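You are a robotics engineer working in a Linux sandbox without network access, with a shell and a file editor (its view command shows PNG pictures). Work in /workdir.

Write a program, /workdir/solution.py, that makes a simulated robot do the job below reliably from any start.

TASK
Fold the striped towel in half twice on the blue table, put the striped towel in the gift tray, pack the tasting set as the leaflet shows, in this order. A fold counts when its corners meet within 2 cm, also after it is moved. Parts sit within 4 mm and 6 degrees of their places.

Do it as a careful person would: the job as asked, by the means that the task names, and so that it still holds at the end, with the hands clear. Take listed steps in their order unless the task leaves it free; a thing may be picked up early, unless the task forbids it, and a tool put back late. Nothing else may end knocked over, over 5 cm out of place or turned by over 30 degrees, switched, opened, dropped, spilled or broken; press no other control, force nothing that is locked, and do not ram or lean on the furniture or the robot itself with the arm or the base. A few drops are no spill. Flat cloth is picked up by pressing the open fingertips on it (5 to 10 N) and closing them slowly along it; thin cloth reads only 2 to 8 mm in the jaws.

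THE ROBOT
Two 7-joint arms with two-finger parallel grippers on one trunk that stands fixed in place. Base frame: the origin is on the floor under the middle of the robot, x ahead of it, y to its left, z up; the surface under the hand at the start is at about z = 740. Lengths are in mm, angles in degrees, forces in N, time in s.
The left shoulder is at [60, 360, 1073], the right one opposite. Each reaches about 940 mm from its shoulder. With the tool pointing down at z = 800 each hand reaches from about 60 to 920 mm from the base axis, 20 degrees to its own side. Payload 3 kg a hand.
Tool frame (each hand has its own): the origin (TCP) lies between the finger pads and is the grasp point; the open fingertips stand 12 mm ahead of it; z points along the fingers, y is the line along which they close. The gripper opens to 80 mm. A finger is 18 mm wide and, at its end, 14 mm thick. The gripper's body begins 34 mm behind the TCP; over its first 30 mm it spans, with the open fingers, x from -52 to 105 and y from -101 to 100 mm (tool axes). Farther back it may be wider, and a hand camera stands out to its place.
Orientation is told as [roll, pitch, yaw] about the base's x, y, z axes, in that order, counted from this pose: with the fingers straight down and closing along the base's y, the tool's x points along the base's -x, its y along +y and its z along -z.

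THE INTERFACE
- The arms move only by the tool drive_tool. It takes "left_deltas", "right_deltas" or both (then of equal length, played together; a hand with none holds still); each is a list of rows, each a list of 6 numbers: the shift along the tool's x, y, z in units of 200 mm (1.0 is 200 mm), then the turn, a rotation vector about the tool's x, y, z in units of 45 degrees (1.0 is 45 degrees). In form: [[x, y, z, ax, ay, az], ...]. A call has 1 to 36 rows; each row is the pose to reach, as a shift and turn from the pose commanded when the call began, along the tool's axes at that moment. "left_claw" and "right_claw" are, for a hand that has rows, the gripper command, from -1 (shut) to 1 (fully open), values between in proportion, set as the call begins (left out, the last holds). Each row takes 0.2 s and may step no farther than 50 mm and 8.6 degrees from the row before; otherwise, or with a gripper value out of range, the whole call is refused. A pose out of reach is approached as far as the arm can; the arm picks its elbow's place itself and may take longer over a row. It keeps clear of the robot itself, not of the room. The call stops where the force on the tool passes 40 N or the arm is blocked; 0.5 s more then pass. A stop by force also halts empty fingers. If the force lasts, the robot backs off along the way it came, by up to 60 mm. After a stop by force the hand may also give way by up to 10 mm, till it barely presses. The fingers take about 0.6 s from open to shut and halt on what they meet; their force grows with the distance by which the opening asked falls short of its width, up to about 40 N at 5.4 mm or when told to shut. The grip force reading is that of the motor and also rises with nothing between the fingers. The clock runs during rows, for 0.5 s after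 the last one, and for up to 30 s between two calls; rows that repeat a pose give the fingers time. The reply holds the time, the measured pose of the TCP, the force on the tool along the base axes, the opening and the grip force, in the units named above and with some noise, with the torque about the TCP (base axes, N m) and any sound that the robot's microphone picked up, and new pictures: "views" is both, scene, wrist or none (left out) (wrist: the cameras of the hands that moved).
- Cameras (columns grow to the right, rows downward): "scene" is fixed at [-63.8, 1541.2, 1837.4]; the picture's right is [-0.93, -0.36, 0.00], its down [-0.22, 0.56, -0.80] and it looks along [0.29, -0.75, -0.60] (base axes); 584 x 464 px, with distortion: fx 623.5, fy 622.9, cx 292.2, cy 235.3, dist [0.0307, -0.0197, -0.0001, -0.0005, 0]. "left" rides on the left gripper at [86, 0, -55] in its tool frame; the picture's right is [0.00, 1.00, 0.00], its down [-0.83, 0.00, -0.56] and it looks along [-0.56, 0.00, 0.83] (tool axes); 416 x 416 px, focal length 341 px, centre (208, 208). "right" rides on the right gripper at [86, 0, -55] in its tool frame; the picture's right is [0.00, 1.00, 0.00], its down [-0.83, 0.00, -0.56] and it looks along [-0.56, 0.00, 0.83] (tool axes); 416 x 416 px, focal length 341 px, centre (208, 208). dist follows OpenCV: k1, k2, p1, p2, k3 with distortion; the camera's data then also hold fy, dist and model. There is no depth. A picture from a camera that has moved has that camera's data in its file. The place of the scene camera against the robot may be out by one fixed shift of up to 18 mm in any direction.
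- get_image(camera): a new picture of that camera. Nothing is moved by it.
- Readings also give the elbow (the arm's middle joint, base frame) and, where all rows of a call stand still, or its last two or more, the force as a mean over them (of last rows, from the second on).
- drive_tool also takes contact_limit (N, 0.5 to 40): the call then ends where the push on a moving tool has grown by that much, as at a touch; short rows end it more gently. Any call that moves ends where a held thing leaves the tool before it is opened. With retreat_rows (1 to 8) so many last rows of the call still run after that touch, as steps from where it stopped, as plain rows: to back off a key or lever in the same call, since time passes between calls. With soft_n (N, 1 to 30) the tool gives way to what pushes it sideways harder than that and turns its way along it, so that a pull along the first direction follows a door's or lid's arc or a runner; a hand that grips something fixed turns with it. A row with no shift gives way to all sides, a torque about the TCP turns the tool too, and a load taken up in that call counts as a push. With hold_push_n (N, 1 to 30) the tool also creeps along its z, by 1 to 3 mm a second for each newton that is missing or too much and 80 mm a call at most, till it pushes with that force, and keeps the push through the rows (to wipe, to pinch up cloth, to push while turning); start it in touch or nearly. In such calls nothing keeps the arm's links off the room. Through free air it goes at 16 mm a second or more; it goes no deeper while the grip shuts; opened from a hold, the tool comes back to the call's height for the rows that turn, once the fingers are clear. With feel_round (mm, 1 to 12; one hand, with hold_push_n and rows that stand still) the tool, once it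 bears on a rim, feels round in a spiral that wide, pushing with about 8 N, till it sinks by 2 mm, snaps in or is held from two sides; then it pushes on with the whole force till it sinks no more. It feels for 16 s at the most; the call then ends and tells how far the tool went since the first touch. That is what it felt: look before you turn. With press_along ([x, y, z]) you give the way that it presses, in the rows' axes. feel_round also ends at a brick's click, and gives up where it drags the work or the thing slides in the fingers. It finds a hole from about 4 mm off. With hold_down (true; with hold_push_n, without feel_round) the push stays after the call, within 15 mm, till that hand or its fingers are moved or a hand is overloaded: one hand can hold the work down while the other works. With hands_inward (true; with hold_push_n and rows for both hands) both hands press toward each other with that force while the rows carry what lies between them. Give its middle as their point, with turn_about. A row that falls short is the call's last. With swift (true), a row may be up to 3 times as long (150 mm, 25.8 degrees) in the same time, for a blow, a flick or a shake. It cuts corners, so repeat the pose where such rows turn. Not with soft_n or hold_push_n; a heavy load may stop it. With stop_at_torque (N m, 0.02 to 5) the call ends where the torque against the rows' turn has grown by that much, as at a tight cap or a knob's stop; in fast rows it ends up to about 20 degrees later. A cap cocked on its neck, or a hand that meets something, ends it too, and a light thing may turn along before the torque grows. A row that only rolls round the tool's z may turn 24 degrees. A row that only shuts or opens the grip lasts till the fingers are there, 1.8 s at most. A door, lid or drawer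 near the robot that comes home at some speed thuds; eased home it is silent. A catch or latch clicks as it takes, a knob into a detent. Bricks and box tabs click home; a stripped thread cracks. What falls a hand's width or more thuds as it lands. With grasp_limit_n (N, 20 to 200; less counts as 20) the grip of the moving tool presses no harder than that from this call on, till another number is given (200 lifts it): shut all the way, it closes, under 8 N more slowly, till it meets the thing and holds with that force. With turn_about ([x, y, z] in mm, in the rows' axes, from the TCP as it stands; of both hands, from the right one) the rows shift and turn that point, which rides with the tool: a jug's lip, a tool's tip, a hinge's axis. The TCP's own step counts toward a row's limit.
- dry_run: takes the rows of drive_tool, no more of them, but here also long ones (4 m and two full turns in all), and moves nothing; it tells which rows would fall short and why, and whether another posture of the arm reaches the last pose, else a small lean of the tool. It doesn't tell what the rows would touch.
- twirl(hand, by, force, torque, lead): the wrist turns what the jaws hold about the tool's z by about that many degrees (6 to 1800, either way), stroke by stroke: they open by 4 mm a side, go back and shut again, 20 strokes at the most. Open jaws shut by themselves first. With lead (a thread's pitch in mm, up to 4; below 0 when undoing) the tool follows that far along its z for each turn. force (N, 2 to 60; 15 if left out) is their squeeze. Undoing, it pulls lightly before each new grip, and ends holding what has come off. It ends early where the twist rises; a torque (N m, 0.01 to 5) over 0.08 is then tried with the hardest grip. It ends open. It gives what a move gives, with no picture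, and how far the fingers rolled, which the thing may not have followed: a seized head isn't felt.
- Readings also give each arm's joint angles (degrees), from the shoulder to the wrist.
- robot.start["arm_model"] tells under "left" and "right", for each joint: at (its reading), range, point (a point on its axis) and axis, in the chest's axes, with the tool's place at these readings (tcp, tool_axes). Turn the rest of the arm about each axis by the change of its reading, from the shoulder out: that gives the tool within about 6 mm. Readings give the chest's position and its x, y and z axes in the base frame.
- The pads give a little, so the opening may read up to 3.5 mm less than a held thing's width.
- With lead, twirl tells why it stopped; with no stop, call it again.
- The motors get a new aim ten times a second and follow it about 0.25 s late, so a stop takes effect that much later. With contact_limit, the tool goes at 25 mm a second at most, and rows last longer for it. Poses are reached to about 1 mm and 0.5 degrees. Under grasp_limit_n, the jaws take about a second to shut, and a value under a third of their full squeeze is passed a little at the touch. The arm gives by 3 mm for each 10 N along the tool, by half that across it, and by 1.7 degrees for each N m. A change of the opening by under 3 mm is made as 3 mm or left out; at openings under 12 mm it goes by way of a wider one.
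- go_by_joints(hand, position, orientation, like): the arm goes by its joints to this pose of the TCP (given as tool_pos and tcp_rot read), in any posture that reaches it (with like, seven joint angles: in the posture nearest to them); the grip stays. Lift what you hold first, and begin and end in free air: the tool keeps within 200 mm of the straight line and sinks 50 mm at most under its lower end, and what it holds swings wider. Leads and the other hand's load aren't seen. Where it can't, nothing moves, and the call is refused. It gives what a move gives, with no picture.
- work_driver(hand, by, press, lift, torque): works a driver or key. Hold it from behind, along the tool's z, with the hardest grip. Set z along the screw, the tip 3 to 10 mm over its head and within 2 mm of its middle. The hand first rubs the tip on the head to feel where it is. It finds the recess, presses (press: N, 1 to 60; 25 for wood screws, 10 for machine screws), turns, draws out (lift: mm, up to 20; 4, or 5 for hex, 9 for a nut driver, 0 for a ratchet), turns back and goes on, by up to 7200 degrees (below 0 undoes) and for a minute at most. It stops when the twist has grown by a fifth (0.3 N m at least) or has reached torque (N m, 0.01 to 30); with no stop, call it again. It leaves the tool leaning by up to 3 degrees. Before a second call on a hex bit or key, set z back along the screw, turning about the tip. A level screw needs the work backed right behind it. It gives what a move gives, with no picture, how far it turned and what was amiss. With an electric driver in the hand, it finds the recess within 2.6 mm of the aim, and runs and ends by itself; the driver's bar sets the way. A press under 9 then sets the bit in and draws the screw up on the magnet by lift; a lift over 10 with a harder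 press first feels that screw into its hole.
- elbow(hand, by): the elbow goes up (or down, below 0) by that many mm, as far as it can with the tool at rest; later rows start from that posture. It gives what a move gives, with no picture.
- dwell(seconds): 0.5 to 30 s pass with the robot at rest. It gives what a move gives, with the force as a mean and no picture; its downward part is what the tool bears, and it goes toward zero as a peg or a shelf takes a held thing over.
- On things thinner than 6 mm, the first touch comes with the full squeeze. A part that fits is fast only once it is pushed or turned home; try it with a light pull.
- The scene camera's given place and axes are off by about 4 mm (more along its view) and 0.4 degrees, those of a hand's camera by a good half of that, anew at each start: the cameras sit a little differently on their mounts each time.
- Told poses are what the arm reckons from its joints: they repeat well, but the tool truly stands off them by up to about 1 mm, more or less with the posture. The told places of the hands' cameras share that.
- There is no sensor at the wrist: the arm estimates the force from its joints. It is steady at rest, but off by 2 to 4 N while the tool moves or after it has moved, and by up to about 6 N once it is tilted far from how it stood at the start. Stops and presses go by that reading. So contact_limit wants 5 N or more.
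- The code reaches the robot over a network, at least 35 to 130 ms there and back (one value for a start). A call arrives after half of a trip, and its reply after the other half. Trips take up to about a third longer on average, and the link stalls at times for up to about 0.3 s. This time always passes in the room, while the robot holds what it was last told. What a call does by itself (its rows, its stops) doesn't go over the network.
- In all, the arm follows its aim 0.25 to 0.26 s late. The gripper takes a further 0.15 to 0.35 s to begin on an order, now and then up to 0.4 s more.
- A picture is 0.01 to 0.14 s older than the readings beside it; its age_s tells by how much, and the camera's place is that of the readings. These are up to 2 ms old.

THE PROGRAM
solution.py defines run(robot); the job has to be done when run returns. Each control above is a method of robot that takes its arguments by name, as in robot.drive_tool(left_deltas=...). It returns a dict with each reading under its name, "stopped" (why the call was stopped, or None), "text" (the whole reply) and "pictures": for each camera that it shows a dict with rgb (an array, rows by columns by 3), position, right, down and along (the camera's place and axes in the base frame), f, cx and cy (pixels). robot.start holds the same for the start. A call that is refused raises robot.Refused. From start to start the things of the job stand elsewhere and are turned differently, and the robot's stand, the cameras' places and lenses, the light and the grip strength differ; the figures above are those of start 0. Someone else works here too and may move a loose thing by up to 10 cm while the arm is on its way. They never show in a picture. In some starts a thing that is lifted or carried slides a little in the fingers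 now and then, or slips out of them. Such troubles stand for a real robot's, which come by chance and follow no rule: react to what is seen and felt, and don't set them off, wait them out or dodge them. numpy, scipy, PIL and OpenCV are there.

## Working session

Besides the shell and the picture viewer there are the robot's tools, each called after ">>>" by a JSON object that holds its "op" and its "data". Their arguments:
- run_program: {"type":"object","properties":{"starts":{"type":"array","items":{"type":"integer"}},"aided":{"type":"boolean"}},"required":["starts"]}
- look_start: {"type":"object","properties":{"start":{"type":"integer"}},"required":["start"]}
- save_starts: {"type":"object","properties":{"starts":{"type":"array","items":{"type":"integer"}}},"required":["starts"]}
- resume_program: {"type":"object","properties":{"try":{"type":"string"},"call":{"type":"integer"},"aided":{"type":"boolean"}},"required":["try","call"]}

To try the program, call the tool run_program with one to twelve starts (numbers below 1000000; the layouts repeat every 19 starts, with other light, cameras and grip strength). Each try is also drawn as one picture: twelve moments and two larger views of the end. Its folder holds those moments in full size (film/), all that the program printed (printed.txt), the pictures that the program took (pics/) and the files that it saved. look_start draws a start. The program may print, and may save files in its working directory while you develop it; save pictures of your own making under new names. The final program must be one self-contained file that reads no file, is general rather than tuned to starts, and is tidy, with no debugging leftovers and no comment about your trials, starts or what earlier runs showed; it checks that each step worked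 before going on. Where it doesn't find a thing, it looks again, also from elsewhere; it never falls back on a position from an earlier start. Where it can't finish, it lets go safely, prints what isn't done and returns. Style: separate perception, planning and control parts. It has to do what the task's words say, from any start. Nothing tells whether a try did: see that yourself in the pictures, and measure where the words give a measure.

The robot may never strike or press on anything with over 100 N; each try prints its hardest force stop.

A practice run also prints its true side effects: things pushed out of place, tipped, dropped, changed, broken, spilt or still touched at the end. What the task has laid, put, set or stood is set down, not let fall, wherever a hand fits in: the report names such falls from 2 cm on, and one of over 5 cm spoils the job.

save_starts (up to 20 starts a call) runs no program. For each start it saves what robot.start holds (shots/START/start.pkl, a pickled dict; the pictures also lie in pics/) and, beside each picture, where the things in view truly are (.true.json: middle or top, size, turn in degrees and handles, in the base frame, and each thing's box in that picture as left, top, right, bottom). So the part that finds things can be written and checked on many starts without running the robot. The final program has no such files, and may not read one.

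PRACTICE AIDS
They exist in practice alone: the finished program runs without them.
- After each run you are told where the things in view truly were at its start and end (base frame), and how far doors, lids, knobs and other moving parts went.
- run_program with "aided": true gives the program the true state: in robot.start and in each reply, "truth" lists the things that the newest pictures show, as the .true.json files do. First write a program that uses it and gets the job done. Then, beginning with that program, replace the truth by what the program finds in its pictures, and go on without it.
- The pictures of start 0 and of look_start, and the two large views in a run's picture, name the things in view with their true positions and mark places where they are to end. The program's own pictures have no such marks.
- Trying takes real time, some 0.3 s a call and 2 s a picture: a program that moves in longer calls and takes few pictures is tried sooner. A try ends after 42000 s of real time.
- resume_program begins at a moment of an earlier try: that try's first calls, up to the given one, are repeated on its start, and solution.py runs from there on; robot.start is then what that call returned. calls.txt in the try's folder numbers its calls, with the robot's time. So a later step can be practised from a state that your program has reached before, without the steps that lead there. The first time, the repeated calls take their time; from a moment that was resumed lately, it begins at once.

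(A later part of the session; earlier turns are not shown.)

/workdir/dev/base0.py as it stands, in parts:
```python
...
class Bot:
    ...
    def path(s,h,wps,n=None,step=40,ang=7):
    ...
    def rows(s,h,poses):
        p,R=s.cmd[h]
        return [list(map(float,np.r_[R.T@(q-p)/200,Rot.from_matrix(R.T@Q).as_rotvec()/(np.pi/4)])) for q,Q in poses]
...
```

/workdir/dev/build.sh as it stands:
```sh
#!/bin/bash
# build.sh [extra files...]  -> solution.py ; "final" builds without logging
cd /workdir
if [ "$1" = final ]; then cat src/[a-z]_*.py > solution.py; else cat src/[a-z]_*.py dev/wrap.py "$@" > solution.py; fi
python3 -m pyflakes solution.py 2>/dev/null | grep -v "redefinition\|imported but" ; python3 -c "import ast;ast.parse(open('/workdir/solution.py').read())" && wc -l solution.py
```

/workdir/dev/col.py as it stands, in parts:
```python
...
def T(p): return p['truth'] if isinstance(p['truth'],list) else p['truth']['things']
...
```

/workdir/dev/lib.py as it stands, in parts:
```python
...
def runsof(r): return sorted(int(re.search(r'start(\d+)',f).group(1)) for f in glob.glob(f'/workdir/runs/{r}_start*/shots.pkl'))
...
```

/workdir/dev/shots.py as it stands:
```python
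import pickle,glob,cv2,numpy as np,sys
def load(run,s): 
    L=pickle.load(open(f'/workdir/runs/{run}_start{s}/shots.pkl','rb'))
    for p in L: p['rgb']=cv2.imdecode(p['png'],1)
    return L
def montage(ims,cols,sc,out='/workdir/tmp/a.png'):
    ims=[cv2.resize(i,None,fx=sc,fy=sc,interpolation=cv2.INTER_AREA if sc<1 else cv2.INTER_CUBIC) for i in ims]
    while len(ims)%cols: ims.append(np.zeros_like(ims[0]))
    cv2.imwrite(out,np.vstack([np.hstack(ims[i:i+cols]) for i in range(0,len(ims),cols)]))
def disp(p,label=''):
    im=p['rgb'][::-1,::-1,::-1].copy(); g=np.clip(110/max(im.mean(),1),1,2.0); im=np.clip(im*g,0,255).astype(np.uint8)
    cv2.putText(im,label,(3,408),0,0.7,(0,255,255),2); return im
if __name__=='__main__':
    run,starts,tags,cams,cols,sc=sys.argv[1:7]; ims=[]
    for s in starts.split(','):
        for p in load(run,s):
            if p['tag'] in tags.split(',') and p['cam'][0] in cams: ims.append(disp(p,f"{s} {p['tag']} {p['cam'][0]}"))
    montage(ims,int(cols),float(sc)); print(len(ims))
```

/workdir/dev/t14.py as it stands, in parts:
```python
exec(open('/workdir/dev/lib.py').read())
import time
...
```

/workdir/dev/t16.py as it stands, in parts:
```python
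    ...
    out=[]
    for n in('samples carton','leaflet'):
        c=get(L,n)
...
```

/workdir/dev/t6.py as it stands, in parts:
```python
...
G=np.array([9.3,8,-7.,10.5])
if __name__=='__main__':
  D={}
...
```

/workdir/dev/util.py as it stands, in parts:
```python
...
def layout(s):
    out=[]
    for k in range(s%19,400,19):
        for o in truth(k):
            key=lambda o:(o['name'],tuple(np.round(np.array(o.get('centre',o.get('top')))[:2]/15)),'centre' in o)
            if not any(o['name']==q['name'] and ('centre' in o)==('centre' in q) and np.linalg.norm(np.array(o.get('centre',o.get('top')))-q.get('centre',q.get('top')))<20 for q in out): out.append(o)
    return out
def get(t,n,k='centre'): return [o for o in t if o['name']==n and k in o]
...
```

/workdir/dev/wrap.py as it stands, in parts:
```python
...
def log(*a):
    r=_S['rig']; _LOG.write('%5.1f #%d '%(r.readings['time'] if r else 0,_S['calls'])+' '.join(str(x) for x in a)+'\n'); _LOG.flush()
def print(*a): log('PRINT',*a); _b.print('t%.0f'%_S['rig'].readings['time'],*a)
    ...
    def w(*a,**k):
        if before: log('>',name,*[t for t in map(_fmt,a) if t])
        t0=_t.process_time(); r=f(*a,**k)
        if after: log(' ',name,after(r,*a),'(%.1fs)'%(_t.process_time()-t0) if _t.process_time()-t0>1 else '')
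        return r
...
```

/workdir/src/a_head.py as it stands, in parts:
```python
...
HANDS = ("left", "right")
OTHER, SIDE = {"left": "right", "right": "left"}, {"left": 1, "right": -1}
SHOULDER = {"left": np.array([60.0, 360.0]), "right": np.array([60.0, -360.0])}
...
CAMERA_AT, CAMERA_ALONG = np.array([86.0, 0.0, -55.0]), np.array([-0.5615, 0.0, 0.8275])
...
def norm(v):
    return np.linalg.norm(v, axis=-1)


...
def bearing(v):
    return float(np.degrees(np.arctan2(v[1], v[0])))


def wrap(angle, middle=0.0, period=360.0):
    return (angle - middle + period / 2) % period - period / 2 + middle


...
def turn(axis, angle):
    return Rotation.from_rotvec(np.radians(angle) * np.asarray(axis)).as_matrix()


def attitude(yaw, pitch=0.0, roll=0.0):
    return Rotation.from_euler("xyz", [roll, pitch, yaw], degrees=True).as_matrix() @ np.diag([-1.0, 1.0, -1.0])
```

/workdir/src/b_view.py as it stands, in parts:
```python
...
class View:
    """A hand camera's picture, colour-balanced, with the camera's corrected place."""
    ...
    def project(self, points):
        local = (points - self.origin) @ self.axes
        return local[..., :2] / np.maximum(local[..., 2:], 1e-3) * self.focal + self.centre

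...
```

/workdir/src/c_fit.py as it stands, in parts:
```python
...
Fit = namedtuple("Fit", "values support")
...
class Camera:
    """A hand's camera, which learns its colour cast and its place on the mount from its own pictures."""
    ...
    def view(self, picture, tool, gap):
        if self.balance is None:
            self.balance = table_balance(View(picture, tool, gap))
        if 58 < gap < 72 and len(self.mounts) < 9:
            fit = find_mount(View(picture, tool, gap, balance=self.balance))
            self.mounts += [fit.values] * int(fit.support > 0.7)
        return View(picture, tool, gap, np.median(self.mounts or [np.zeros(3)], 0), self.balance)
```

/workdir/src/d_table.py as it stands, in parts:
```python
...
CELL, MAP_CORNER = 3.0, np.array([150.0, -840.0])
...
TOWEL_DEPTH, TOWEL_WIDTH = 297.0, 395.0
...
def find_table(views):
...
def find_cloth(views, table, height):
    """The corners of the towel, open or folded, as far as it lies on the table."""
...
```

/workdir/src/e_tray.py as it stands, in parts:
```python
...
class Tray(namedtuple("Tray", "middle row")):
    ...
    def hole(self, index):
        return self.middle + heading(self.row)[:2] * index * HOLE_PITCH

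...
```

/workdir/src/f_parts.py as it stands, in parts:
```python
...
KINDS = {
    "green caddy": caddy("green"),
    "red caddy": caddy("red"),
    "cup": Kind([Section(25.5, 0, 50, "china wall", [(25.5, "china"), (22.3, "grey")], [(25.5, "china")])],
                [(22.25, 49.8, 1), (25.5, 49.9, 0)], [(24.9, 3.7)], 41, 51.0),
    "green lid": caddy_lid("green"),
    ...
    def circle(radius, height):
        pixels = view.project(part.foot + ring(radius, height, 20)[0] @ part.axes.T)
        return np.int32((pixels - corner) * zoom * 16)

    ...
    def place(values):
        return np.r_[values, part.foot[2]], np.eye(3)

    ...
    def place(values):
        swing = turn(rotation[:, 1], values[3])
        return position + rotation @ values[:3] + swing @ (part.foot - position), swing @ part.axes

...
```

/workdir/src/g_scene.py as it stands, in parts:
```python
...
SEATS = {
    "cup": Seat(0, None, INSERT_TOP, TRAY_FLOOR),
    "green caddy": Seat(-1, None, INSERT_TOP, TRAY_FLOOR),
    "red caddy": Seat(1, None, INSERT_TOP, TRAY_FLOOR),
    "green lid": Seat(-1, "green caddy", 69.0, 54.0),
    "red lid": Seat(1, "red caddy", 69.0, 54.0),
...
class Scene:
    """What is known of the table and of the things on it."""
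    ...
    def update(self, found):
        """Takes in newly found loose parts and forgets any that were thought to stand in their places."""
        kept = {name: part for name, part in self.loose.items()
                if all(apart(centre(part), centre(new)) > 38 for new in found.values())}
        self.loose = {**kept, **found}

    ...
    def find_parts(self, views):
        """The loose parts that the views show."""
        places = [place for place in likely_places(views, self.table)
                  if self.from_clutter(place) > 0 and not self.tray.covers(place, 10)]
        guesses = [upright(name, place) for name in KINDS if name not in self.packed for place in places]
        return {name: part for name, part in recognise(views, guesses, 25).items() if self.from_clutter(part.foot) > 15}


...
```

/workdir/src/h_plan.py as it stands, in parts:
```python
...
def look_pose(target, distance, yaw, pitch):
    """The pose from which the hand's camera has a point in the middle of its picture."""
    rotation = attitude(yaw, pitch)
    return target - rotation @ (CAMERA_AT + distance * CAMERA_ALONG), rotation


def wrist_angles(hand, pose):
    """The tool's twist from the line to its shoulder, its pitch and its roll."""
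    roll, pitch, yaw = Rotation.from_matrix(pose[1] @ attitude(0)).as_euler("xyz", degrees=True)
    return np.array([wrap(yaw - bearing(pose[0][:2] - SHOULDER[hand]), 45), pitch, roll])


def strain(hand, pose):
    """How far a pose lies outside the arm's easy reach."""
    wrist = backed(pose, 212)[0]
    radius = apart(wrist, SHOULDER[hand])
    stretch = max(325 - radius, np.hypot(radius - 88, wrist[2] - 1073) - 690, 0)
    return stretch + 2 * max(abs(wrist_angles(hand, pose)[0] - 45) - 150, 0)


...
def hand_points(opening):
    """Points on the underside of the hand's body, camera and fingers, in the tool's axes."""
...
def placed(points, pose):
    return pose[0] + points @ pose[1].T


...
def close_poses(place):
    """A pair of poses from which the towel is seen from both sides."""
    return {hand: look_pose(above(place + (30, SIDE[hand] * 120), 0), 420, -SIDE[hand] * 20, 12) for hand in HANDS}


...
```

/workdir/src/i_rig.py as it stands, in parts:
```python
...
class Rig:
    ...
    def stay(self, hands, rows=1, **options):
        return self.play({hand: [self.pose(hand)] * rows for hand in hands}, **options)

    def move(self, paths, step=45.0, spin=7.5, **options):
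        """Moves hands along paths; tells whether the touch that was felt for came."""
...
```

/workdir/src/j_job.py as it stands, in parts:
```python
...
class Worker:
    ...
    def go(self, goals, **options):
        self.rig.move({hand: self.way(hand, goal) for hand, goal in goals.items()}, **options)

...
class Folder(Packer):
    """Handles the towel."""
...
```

```bash
cd /workdir; cat > dev/p1.py <<'E'
exec(open('/workdir/dev/lib.py').read())
import time
def scene_of(run,s):
    f=f'/workdir/tmp/scene{s}.pkl'
    if os.path.exists(f): d=pickle.load(open(f,'rb')); sc=Scene.__new__(Scene); sc.__dict__.update(d); return sc
    cams={h:Camera() for h in HANDS}; V=[cams[p['cam']].view(p,p['tcp'],p['gap']) for p in load(run,s) if 'survey' in p['tag']]
    tb=find_table(V); sc=Scene(V,tb,find_tray(V),find_cloth(V,tb,2)); sc.loose=sc.find_parts(V); pickle.dump(sc.__dict__,open(f,'wb')); return sc
def true_gap(L,P):
    g=1e9
    for n in('leaflet','samples carton'):
        for o in get(L,n):
            q=(P[:,:2]-o['centre'][:2])@turn(Z,o['yaw'])[:2,:2]; h=P[:,2]-740; a,b,c=np.array(o['size'])*[.5,.5,1]
            if n=='leaflet': d=np.stack([np.abs(q[:,0])-a,(np.abs(q[:,1])-b*(1-h/c))*.94,h-c])
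            else: d=np.stack([np.abs(q[:,0])-a,np.abs(q[:,1])-b,h-c])
            g=min(g,np.where(d.max(0)>0,norm(d.T.clip(0)),d.max(0)).min())
    return g
class FakeRig(Rig):
    def __init__(s,L): s.P={h:(np.array([400,SIDE[h]*400,1200.]),attitude(0)) for h in HANDS}; s.G={h:64 for h in HANDS}; s.t=0; s.L=L; s.readings={'text':'snap'}; s.trace=[]; s.worst={}
    def pose(s,h): return s.P[h]
    def gap(s,h): return s.G[h]
    def is_contorted(s,h): return False
    def play(s,rows,jaws=None,**o):
        n=max(map(len,rows.values())); s.t+=.2*n+.65
        for k in range(n):
            for h,r in rows.items():
                s.P[h]=r[k]; s.trace.append((h,r[k][0])); pts=placed(hand_points(s.G[h]),r[k])
                for key,v in(('strain',-strain(h,r[k])),('clutter',true_gap(s.L,pts))):
                    if v<s.worst.get(key,(1e9,))[0]: s.worst[key]=(round(v),h,s.w.stage,r[k][0].round().tolist(),wrist_angles(h,r[k]).round().tolist())
            a,b=(placed(np.vstack([hand_points(64)[:51]-Z*z for z in(0,60)]),s.P[h]) for h in HANDS); v=norm(a[:,None]-b).min()
            if v<s.worst.get('hands',(1e9,))[0]: s.worst['hands']=(round(v),s.w.stage)
        for h in rows:
            if jaws is not None: s.G[h]=jaws if jaws else s.w.width
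    def look(s,*hs): s.stay(hs); return [namedtuple('V','tool')(s.P[h]) for h in hs]
class Fake(Folder):
    def __init__(s,sc,L): s.rig=FakeRig(L); s.rig.w=s; s.scene=sc; s.held={}; s.stage=''; s.width=3; s.out=[]
    def confirm(s,h,p): s.rig.look(h); return p
    def pick(s,n,o): s.width=KINDS[n].width-1; s.out.append('%s:%s %d/%d c%d'%(n,o.hand[0],wrap(o.yaw-bearing(s.scene.loose[n].foot[:2]-SHOULDER[o.hand]),45),o.pitch,o.cost)); super().pick(n,o); s.width=3
    def insert(s,o): s.out.append('IN %d/%d c%d |'%(wrap(o.yaw-s.scene.tray.row),o.pitch,o.cost)); return super().insert(o)
    def measure_towel(s,place,height,depth,width,slack):
        for hand,pose in close_poses(place).items(): s.go({hand:pose},jaws=64)
        if height>2:
            far=place[0]+(TOWEL_DEPTH if height==4 else depth)/2; s.scene.towel=np.array([[far-depth,place[1]+width/2],[far-depth,place[1]-width/2],[far,place[1]-width/2],[far,place[1]+width/2]])
measure_held=lambda v,p:p
measure_seat=lambda v,sc,n:Fit(sc.tray.hole(SEATS[n].hole),1)
find_tray_=find_tray; share_in_tray=lambda *a:1
if __name__=='__main__':
    ims=[]
    for s in (list(map(int,sys.argv[1].split(','))) if len(sys.argv)>1 else runsof('021')):
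        find_tray=find_tray_; sc=scene_of('021',s); find_tray=lambda v:None; L=layout(s); w=Fake(sc,L); t0=time.time(); P0=[p.foot for p in sc.loose.values()]; T=[]
        for st in(w.clear_for_folding,w.fold_once,w.fold_again,w.lay_in_tray,w.pack_set):
            w.stage=st.__name__; st(); T.append(round(w.rig.t)); w.out.append('||')
        print(s,T,'cpu %.0f'%(time.time()-t0),w.rig.worst); print('   ',' '.join(w.out))
        im=np.where(sc.clutter[...,None]<0,np.uint8([170,170,170]),np.uint8([255,255,255])).astype('u1'); c=lambda p:tuple(np.int32((np.array(p[:2])-MAP_CORNER)/CELL)[::-1].tolist())
        for n in('leaflet','samples carton'):
            for o in get(L,n): cv2.polylines(im,[np.array([c(o['centre'][:2]+turn(Z,o['yaw'])[:2,:2]@(np.array(o['size'][:2])*k/2)) for k in np.array([(1,1),(1,-1),(-1,-1),(-1,1)])])],True,(0,120,255))
        for p in P0: cv2.circle(im,c(p),9,(0,150,0),-1)
        for h,p in w.rig.trace: cv2.circle(im,c(p),0,(255,0,0) if h=='left' else (0,0,255),-1)
        im=im[::-1,::-1].copy(); cv2.putText(im,str(s),(5,20),0,.7,(0,0,0),2); ims.append(im)
    montage(ims,3,1)
E
timeout 570 python3 dev/p1.py
```

```text
1 [94, 133, 179, 205, 539] cpu 8 {'strain': (-58, 'right', 'fold_again', [299.0, -157.0, 924.0], [50.0, 0.0, -18.0]), 'clutter': (2, 'right', 'lay_in_tray', [650.0, -530.0, 780.0], [165.0, 12.0, 0.0]), 'hands': (10, 'fold_again')}
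    cup:l 30/0 c2 green caddy:l 20/0 c0 red caddy:l 10/0 c0 red lid:r 0/12 c5 infuser:l 20/0 c0 || || || || cup:l 50/0 c2 cup:r 20/0 c0 IN -180/0 c11 | green caddy:l 20/0 c0 green caddy:r 20/0 c0 IN 0/0 c3 | red caddy:l 20/0 c0 red caddy:r 20/0 c0 IN 0/0 c1 | green lid:l 20/0 c0 green lid:r 20/0 c0 IN 0/0 c3 | red lid:l 20/24 c9 red lid:r 20/0 c0 IN 0/0 c1 | infuser:l 20/0 c0 infuser:r 20/0 c0 IN -180/0 c1 | cup lid:l 20/0 c0 cup lid:r 20/0 c0 IN -180/0 c1 | ||
3 [34, 75, 121, 147, 505] cpu 8 {'strain': (-33, 'right', 'fold_again', [300.0, -97.0, 782.0], [42.0, 0.0, -32.0]), 'clutter': (40, 'left', 'pack_set', [685.0, 220.0, 790.0], [20.0, 0.0, 0.0]), 'hands': (10, 'fold_again')}
    cup:l 20/0 c0 red lid:l 20/0 c0 || || || || cup:l 20/0 c0 cup:r 20/0 c0 IN -170/0 c12 | green caddy:l 20/0 c0 green caddy:r 20/0 c0 IN 10/0 c30 | red caddy:l 20/0 c0 red caddy:r 20/0 c0 IN -180/0 c1 | green lid:l 40/0 c0 green lid:r 20/0 c0 IN 10/0 c30 | red lid:l 120/0 c2 red lid:r 20/0 c0 IN -180/0 c1 | infuser:l 20/0 c0 infuser:r 20/0 c0 IN 10/0 c3 | cup lid:l 20/0 c0 cup lid:r 20/0 c0 IN 10/0 c3 | ||
4 [32, 70, 117, 140, 463] cpu 7 {'strain': (-10, 'right', 'fold_again', [345.0, -97.0, 782.0], [47.0, 0.0, -32.0]), 'clutter': (15, 'left', 'pack_set', [840.0, 194.0, 785.0], [160.0, 24.0, 0.0]), 'hands': (10, 'fold_again')}
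    green caddy:l 20/0 c0 red lid:l 20/0 c0 || || || || cup:l 160/24 c21 cup:r 20/0 c0 IN 0/0 c10 | green caddy:l 20/0 c0 green caddy:r 20/0 c0 IN 0/0 c1 | red caddy:l 20/0 c0 red caddy:r 20/0 c0 IN 0/0 c0 | green lid:l 20/0 c0 green lid:r 20/0 c0 IN 0/0 c1 | red lid:l 20/0 c0 red lid:r 20/0 c0 IN 0/0 c0 | infuser:l 20/0 c0 infuser:r 20/0 c0 IN 0/0 c0 | cup lid:l 20/0 c0 cup lid:r 20/0 c0 IN 0/0 c0 | ||
6 [17, 55, 102, 125, 463] cpu 7 {'strain': (-8, 'left', 'fold_once', [667.0, -132.0, 779.0], [39.0, 0.0, 0.0]), 'hands': (10, 'fold_again')}
    red caddy:l 20/0 c0 || || || || cup:l 40/0 c0 cup:r 20/0 c0 IN -180/0 c10 | green caddy:l 20/0 c0 green caddy:r 20/0 c0 IN -180/0 c0 | red caddy:l 20/0 c0 red caddy:r 20/0 c0 IN -180/0 c0 | green lid:l 60/0 c0 green lid:r 20/0 c0 IN -180/0 c0 | red lid:l 20/0 c0 red lid:r 20/0 c0 IN -180/0 c0 | infuser:l 20/0 c0 infuser:r 20/0 c0 IN -180/0 c0 | cup lid:l 20/0 c0 cup lid:r 20/0 c0 IN -180/0 c0 | ||
10 [0, 37, 83, 111, 453] cpu 6 {'strain': (-7, 'left', 'fold_again', [348.0, 95.0, 782.0], [-47.0, 0.0, 32.0]), 'hands': (6, 'fold_again')}
    || || || || cup:l 0/0 c0 cup:r 20/0 c0 IN 0/0 c11 | green caddy:l 0/-12 c7 green caddy:r 20/0 c0 IN -180/0 c1 | red caddy:l 20/0 c0 red caddy:r 20/0 c0 IN -160/0 c7 | green lid:l 20/0 c0 green lid:r 20/0 c0 IN -180/0 c1 | red lid:l -30/0 c1 red lid:r 20/0 c0 IN -160/0 c7 | infuser:l 20/0 c0 infuser:r 20/0 c0 IN 0/0 c1 | cup lid:l 20/0 c0 cup lid:r 20/0 c0 IN 0/0 c1 | ||
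11 [0, 37, 83, 104, 335] cpu 3 {'strain': (-66, 'left', 'fold_again', [298.0, 167.0, 924.0], [-51.0, 0.0, 18.0]), 'clutter': (25, 'left', 'pack_set', [662.0, 380.0, 790.0], [-30.0, 0.0, 0.0]), 'hands': (10, 'fold_again')}
    || || || || cup:l 30/0 c0 IN 0/0 c11 | green caddy:l 20/0 c0 IN -180/0 c1 | red caddy:l -30/0 c1 IN 0/0 c1 | green lid:l 50/0 c12 IN -180/0 c1 | red lid:l 120/0 c2 IN 0/0 c1 | infuser:l 20/24 c9 infuser:l 20/0 c0 IN 0/0 c1 | cup lid:l 20/0 c0 IN 0/0 c1 | ||
13 [54, 94, 140, 166, 516] cpu 8 {'strain': (-4, 'right', 'pack_set', [819.0, -531.0, 791.0], [91.0, 0.0, 0.0]), 'hands': (5, 'fold_again')}
    cup:l 20/-24 c9 red caddy:l 20/0 c0 red lid:l 90/0 c1 || || || || cup:l 20/0 c0 cup:r 20/0 c0 IN 10/0 c49 | green caddy:l 20/0 c0 green caddy:r 20/0 c0 IN -170/0 c135 | red caddy:l 20/0 c0 red caddy:r 20/0 c0 IN 10/0 c3 | green lid:l 20/0 c0 green lid:r 20/0 c0 IN -170/0 c134 | red lid:l -30/0 c1 red lid:r 20/0 c0 IN 10/0 c2 | infuser:l 20/0 c0 infuser:r 20/0 c0 IN 10/0 c39 | cup lid:l 20/0 c0 cup lid:r 20/0 c0 IN 10/0 c39 | ||
14 [0, 39, 85, 107, 436] cpu 7 {'strain': (-58, 'right', 'fold_again', [300.0, -157.0, 924.0], [50.0, 0.0, -18.0]), 'clutter': (3, 'right', 'fold_again', [532.0, -92.0, 772.0], [60.0, 0.0, 22.0]), 'hands': (10, 'fold_again')}
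    || || || || cup:l 30/0 c0 cup:r 50/0 c0 IN -180/0 c10 | green caddy:l 20/0 c0 green caddy:r 20/0 c0 IN -180/0 c0 | red caddy:l 20/0 c0 red caddy:r 20/0 c0 IN -180/0 c0 | green lid:l 20/0 c0 green lid:r 20/0 c0 IN -180/0 c0 | red lid:l 20/0 c0 red lid:r 20/0 c0 IN -180/0 c0 | infuser:l -40/0 c1 infuser:r 20/0 c0 IN -180/0 c0 | cup lid:l 20/0 c0 cup lid:r 20/0 c0 IN -180/0 c0 | ||
15 [83, 123, 169, 195, 538] cpu 10 {'strain': (-58, 'right', 'fold_again', [300.0, -157.0, 924.0], [50.0, 0.0, -18.0]), 'clutter': (15, 'right', 'pack_set', [619.0, -573.0, 814.0], [-58.0, 0.0, 0.0]), 'hands': (10, 'fold_again')}
    cup:l 20/12 c4 green caddy:l 20/0 c0 red caddy:l 20/0 c0 red lid:l 20/0 c0 infuser:l 40/0 c0 || || || || cup:l -10/0 c1 cup:r 20/0 c0 IN 0/0 c11 | green caddy:l 20/0 c0 green caddy:r 20/0 c0 IN -180/0 c1 | red caddy:l 20/0 c0 red caddy:r 20/0 c0 IN 0/0 c1 | green lid:l 20/0 c0 green lid:r 20/0 c0 IN -180/0 c1 | red lid:l -10/0 c0 red lid:r 20/0 c0 IN 0/0 c1 | infuser:l 20/0 c0 infuser:r 20/0 c0 IN 0/0 c1 | cup lid:l 20/12 c4 cup lid:r 20/0 c0 IN 0/0 c1 | ||
16 [0, 38, 84, 110, 432] cpu 7 {'strain': (-57, 'right', 'fold_again', [300.0, -157.0, 924.0], [50.0, 0.0, -18.0]), 'clutter': (33, 'left', 'pack_set', [675.0, 238.0, 781.0], [0.0, 0.0, 0.0]), 'hands': (10, 'fold_again')}
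    || || || || cup:l 0/0 c0 cup:r 50/0 c0 IN -180/0 c11 | green caddy:l 20/0 c0 green caddy:r 20/0 c0 IN -180/0 c1 | red caddy:l 20/0 c0 red caddy:r 20/0 c0 IN 170/0 c19 | green lid:l 40/0 c0 green lid:r 20/0 c0 IN -180/0 c1 | red lid:l -10/12 c5 red lid:r 20/0 c0 IN 170/0 c19 | infuser:l 20/0 c0 infuser:r 20/0 c0 IN -180/0 c1 | cup lid:l 20/0 c0 cup lid:r 20/0 c0 IN -180/0 c1 | ||
17 [70, 109, 156, 182, 517] cpu 9 {'strain': (-8, 'right', 'fold_again', [351.0, -97.0, 782.0], [48.0, 0.0, -32.0]), 'hands': (10, 'fold_again')}
    cup:l 20/0 c0 red lid:l 20/0 c2 infuser:l 20/0 c0 cup lid:l 50/0 c1 || || || || cup:l 20/0 c0 cup:r 20/0 c0 IN -180/0 c11 | green caddy:l 20/0 c0 green caddy:r 20/0 c0 IN -170/0 c2 | red caddy:l 20/0 c0 red caddy:r 20/0 c0 IN -180/0 c1 | green lid:l 20/0 c0 green lid:r 20/0 c0 IN -170/0 c2 | red lid:l 20/0 c0 red lid:r 20/0 c0 IN -180/0 c1 | infuser:l 20/0 c0 infuser:r 20/0 c0 IN -180/0 c1 | cup lid:l 20/0 c0 cup lid:r 20/0 c0 IN -180/0 c1 | ||
18 [17, 56, 103, 126, 428] cpu 6 {'strain': (-4, 'left', 'pack_set', [531.0, -316.0, 895.0], [-16.0, -12.0, -0.0]), 'clutter': (32, 'left', 'clear_for_folding', [798.0, 192.0, 792.0], [20.0, -12.0, 0.0]), 'hands': (6, 'fold_again')}
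    red caddy:l 20/-12 c8 || || || || cup:l 20/0 c0 cup:r 20/0 c0 IN 0/0 c11 | green caddy:l -10/-12 c6 green caddy:r 20/0 c0 IN -180/0 c1 | red caddy:l 20/-12 c4 IN -180/-12 c14 | green lid:l 20/0 c0 green lid:r 20/0 c0 IN -180/0 c1 | red lid:l 20/-12 c4 IN -180/-12 c14 | infuser:l 20/0 c0 infuser:r 20/0 c0 IN 0/0 c1 | cup lid:l 20/0 c0 cup lid:r 20/0 c0 IN 0/0 c1 | ||
```

View /workdir/tmp/a.png

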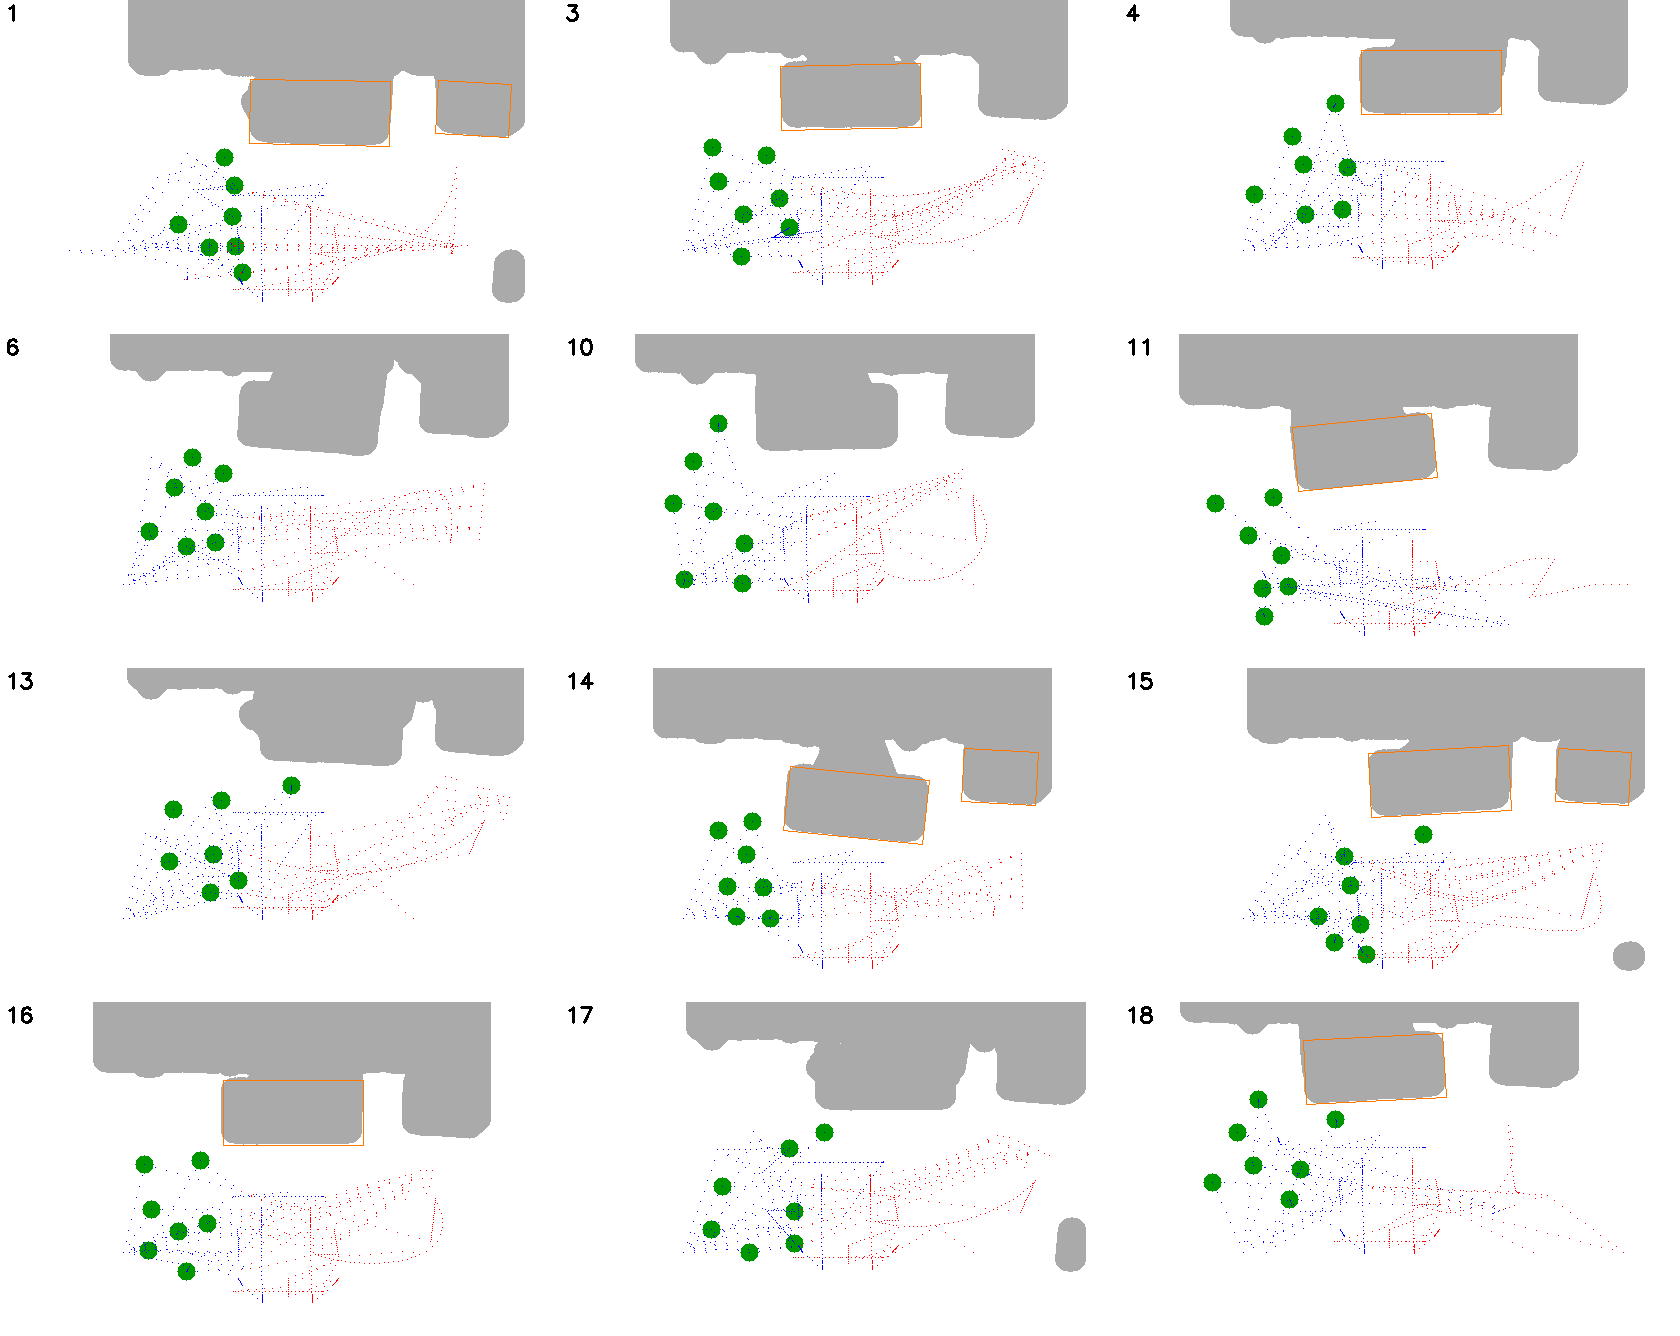

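```bash
cd /workdir; cat > dev/x_hand.py <<'E'
def _run(robot):
    w=Folder(robot); r=w.rig
    R=look_pose(np.array([500,130,1080.]),400,90,-36)
    d=R[1]@CAMERA_ALONG
    r.move({'left':[(np.array([500,130,1080.]),attitude(0))],'right':[R]},jaws=80); r.stay(['right'],views='wrist'); log(r.pose('left'),r.readings['left_joint angles'])
    r.move({'left':[(np.array([500,130,1080.]),attitude(-90))]}); r.stay(['right'],views='wrist'); log(r.pose('left'))
    r.move({'left':[(np.array([500,130,1080.]),attitude(-90,-80))],'right':[look_pose(np.array([500,130,1080.]),350,90,-56)]}); r.stay(['right'],views='wrist'); log(r.pose('left'))
    _S['P']=1
E
dev/build.sh dev/x_hand.py
```

```text
1564 solution.py
```

>>> {"op": "run_program", "data": {"starts": [13], "aided": true}}

```text
start 13: the program ran to its end; ended at 11 s after 6 calls; force stops 0; side effects: none; picture: runs/022_start13/film.png
truly, at the start (base frame, mm): striped towel middle [568.0, -116.0, 741.0], its own corners [[406.0, 70.0, 741.0], [435.0, -323.0, 742.0], [731.0, -303.0, 741.0], [703.0, 91.0, 741.0]], 100% lying open; blue table top [740.0, -140.0, 740.0], turned -90.0 degrees; gift tray top [648.0, -535.0, 745.0], turned -111.0 degrees; gift tray middle [680.0, -547.0, 752.0], turned -111.0 degrees; tea caddy middle [592.0, 201.0, 772.0], turned -10.0 degrees; tea caddy middle [754.0, 178.0, 772.0], turned -64.0 degrees; tasting cup middle [800.0, -34.0, 765.0], turned -99.0 degrees; cup infuser middle [726.0, 319.0, 760.0], turned -164.0 degrees; cup lid middle [572.0, 332.0, 752.0], turned 77.0 degrees; caddy lid middle [479.0, 208.0, 749.0], turned -81.0 degrees; caddy lid middle [513.0, 123.0, 749.0], turned -99.0 degrees; gummed tape dispenser feed button middle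 [739.0, 705.0, 885.0], slid to -0.0 (shut 0.0, open 4.0); gummed tape dispenser power switch middle [738.0, 790.0, 900.0], turned to 70.0 degrees (shut 0.0, open 70.0)
truly, at the end (base frame, mm): striped towel middle [568.0, -116.0, 741.0], its own corners [[406.0, 70.0, 741.0], [435.0, -323.0, 742.0], [731.0, -303.0, 741.0], [703.0, 91.0, 741.0]], 100% lying open; blue table top [740.0, -140.0, 740.0], turned -90.0 degrees; gift tray top [648.0, -535.0, 745.0], turned -111.0 degrees; gift tray middle [680.0, -547.0, 752.0], turned -111.0 degrees; tea caddy middle [592.0, 201.0, 772.0], turned -10.0 degrees; tea caddy middle [754.0, 178.0, 772.0], turned -64.0 degrees; tasting cup middle [800.0, -34.0, 765.0], turned -99.0 degrees; cup infuser middle [726.0, 319.0, 760.0], turned -164.0 degrees; cup lid middle [572.0, 332.0, 752.0], turned 77.0 degrees; caddy lid middle [479.0, 208.0, 749.0], turned -81.0 degrees; caddy lid middle [513.0, 123.0, 749.0], turned -99.0 degrees
truly, parts that move: gummed tape dispenser feed button slides from 0 (shut) to 4 (open) mm: -0 at the start, -0 to -0 on the way, -0 at the end; gummed tape dispenser power switch turns from 0 (shut) to 70 (open) degrees: 70 at the start, 70 to 70 on the way, 70 at the end
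```

```bash
cd /workdir; python3 - <<'E'
exec(open('/workdir/dev/lib.py').read())
L=load('022',13); ims=[]
for p,R in zip(L,(attitude(0),attitude(-90),attitude(-90,-80))):
    v=View(p,p['tcp'],p['gap']); im=cv2.resize(np.clip(p['rgb'][...,::-1]*1.2,0,255).astype('u1'),None,fx=1.4,fy=1.4)
    for u in (v.project(placed(hand_points(80),(np.array([500,130,1080.]),R)))+.5)*1.4: cv2.circle(im,(int(u[0]),int(u[1])),2,(0,0,255),-1)
    ims.append(im[::-1,::-1].copy())
montage(ims,3,1)
E
```

```text
(no output)
```

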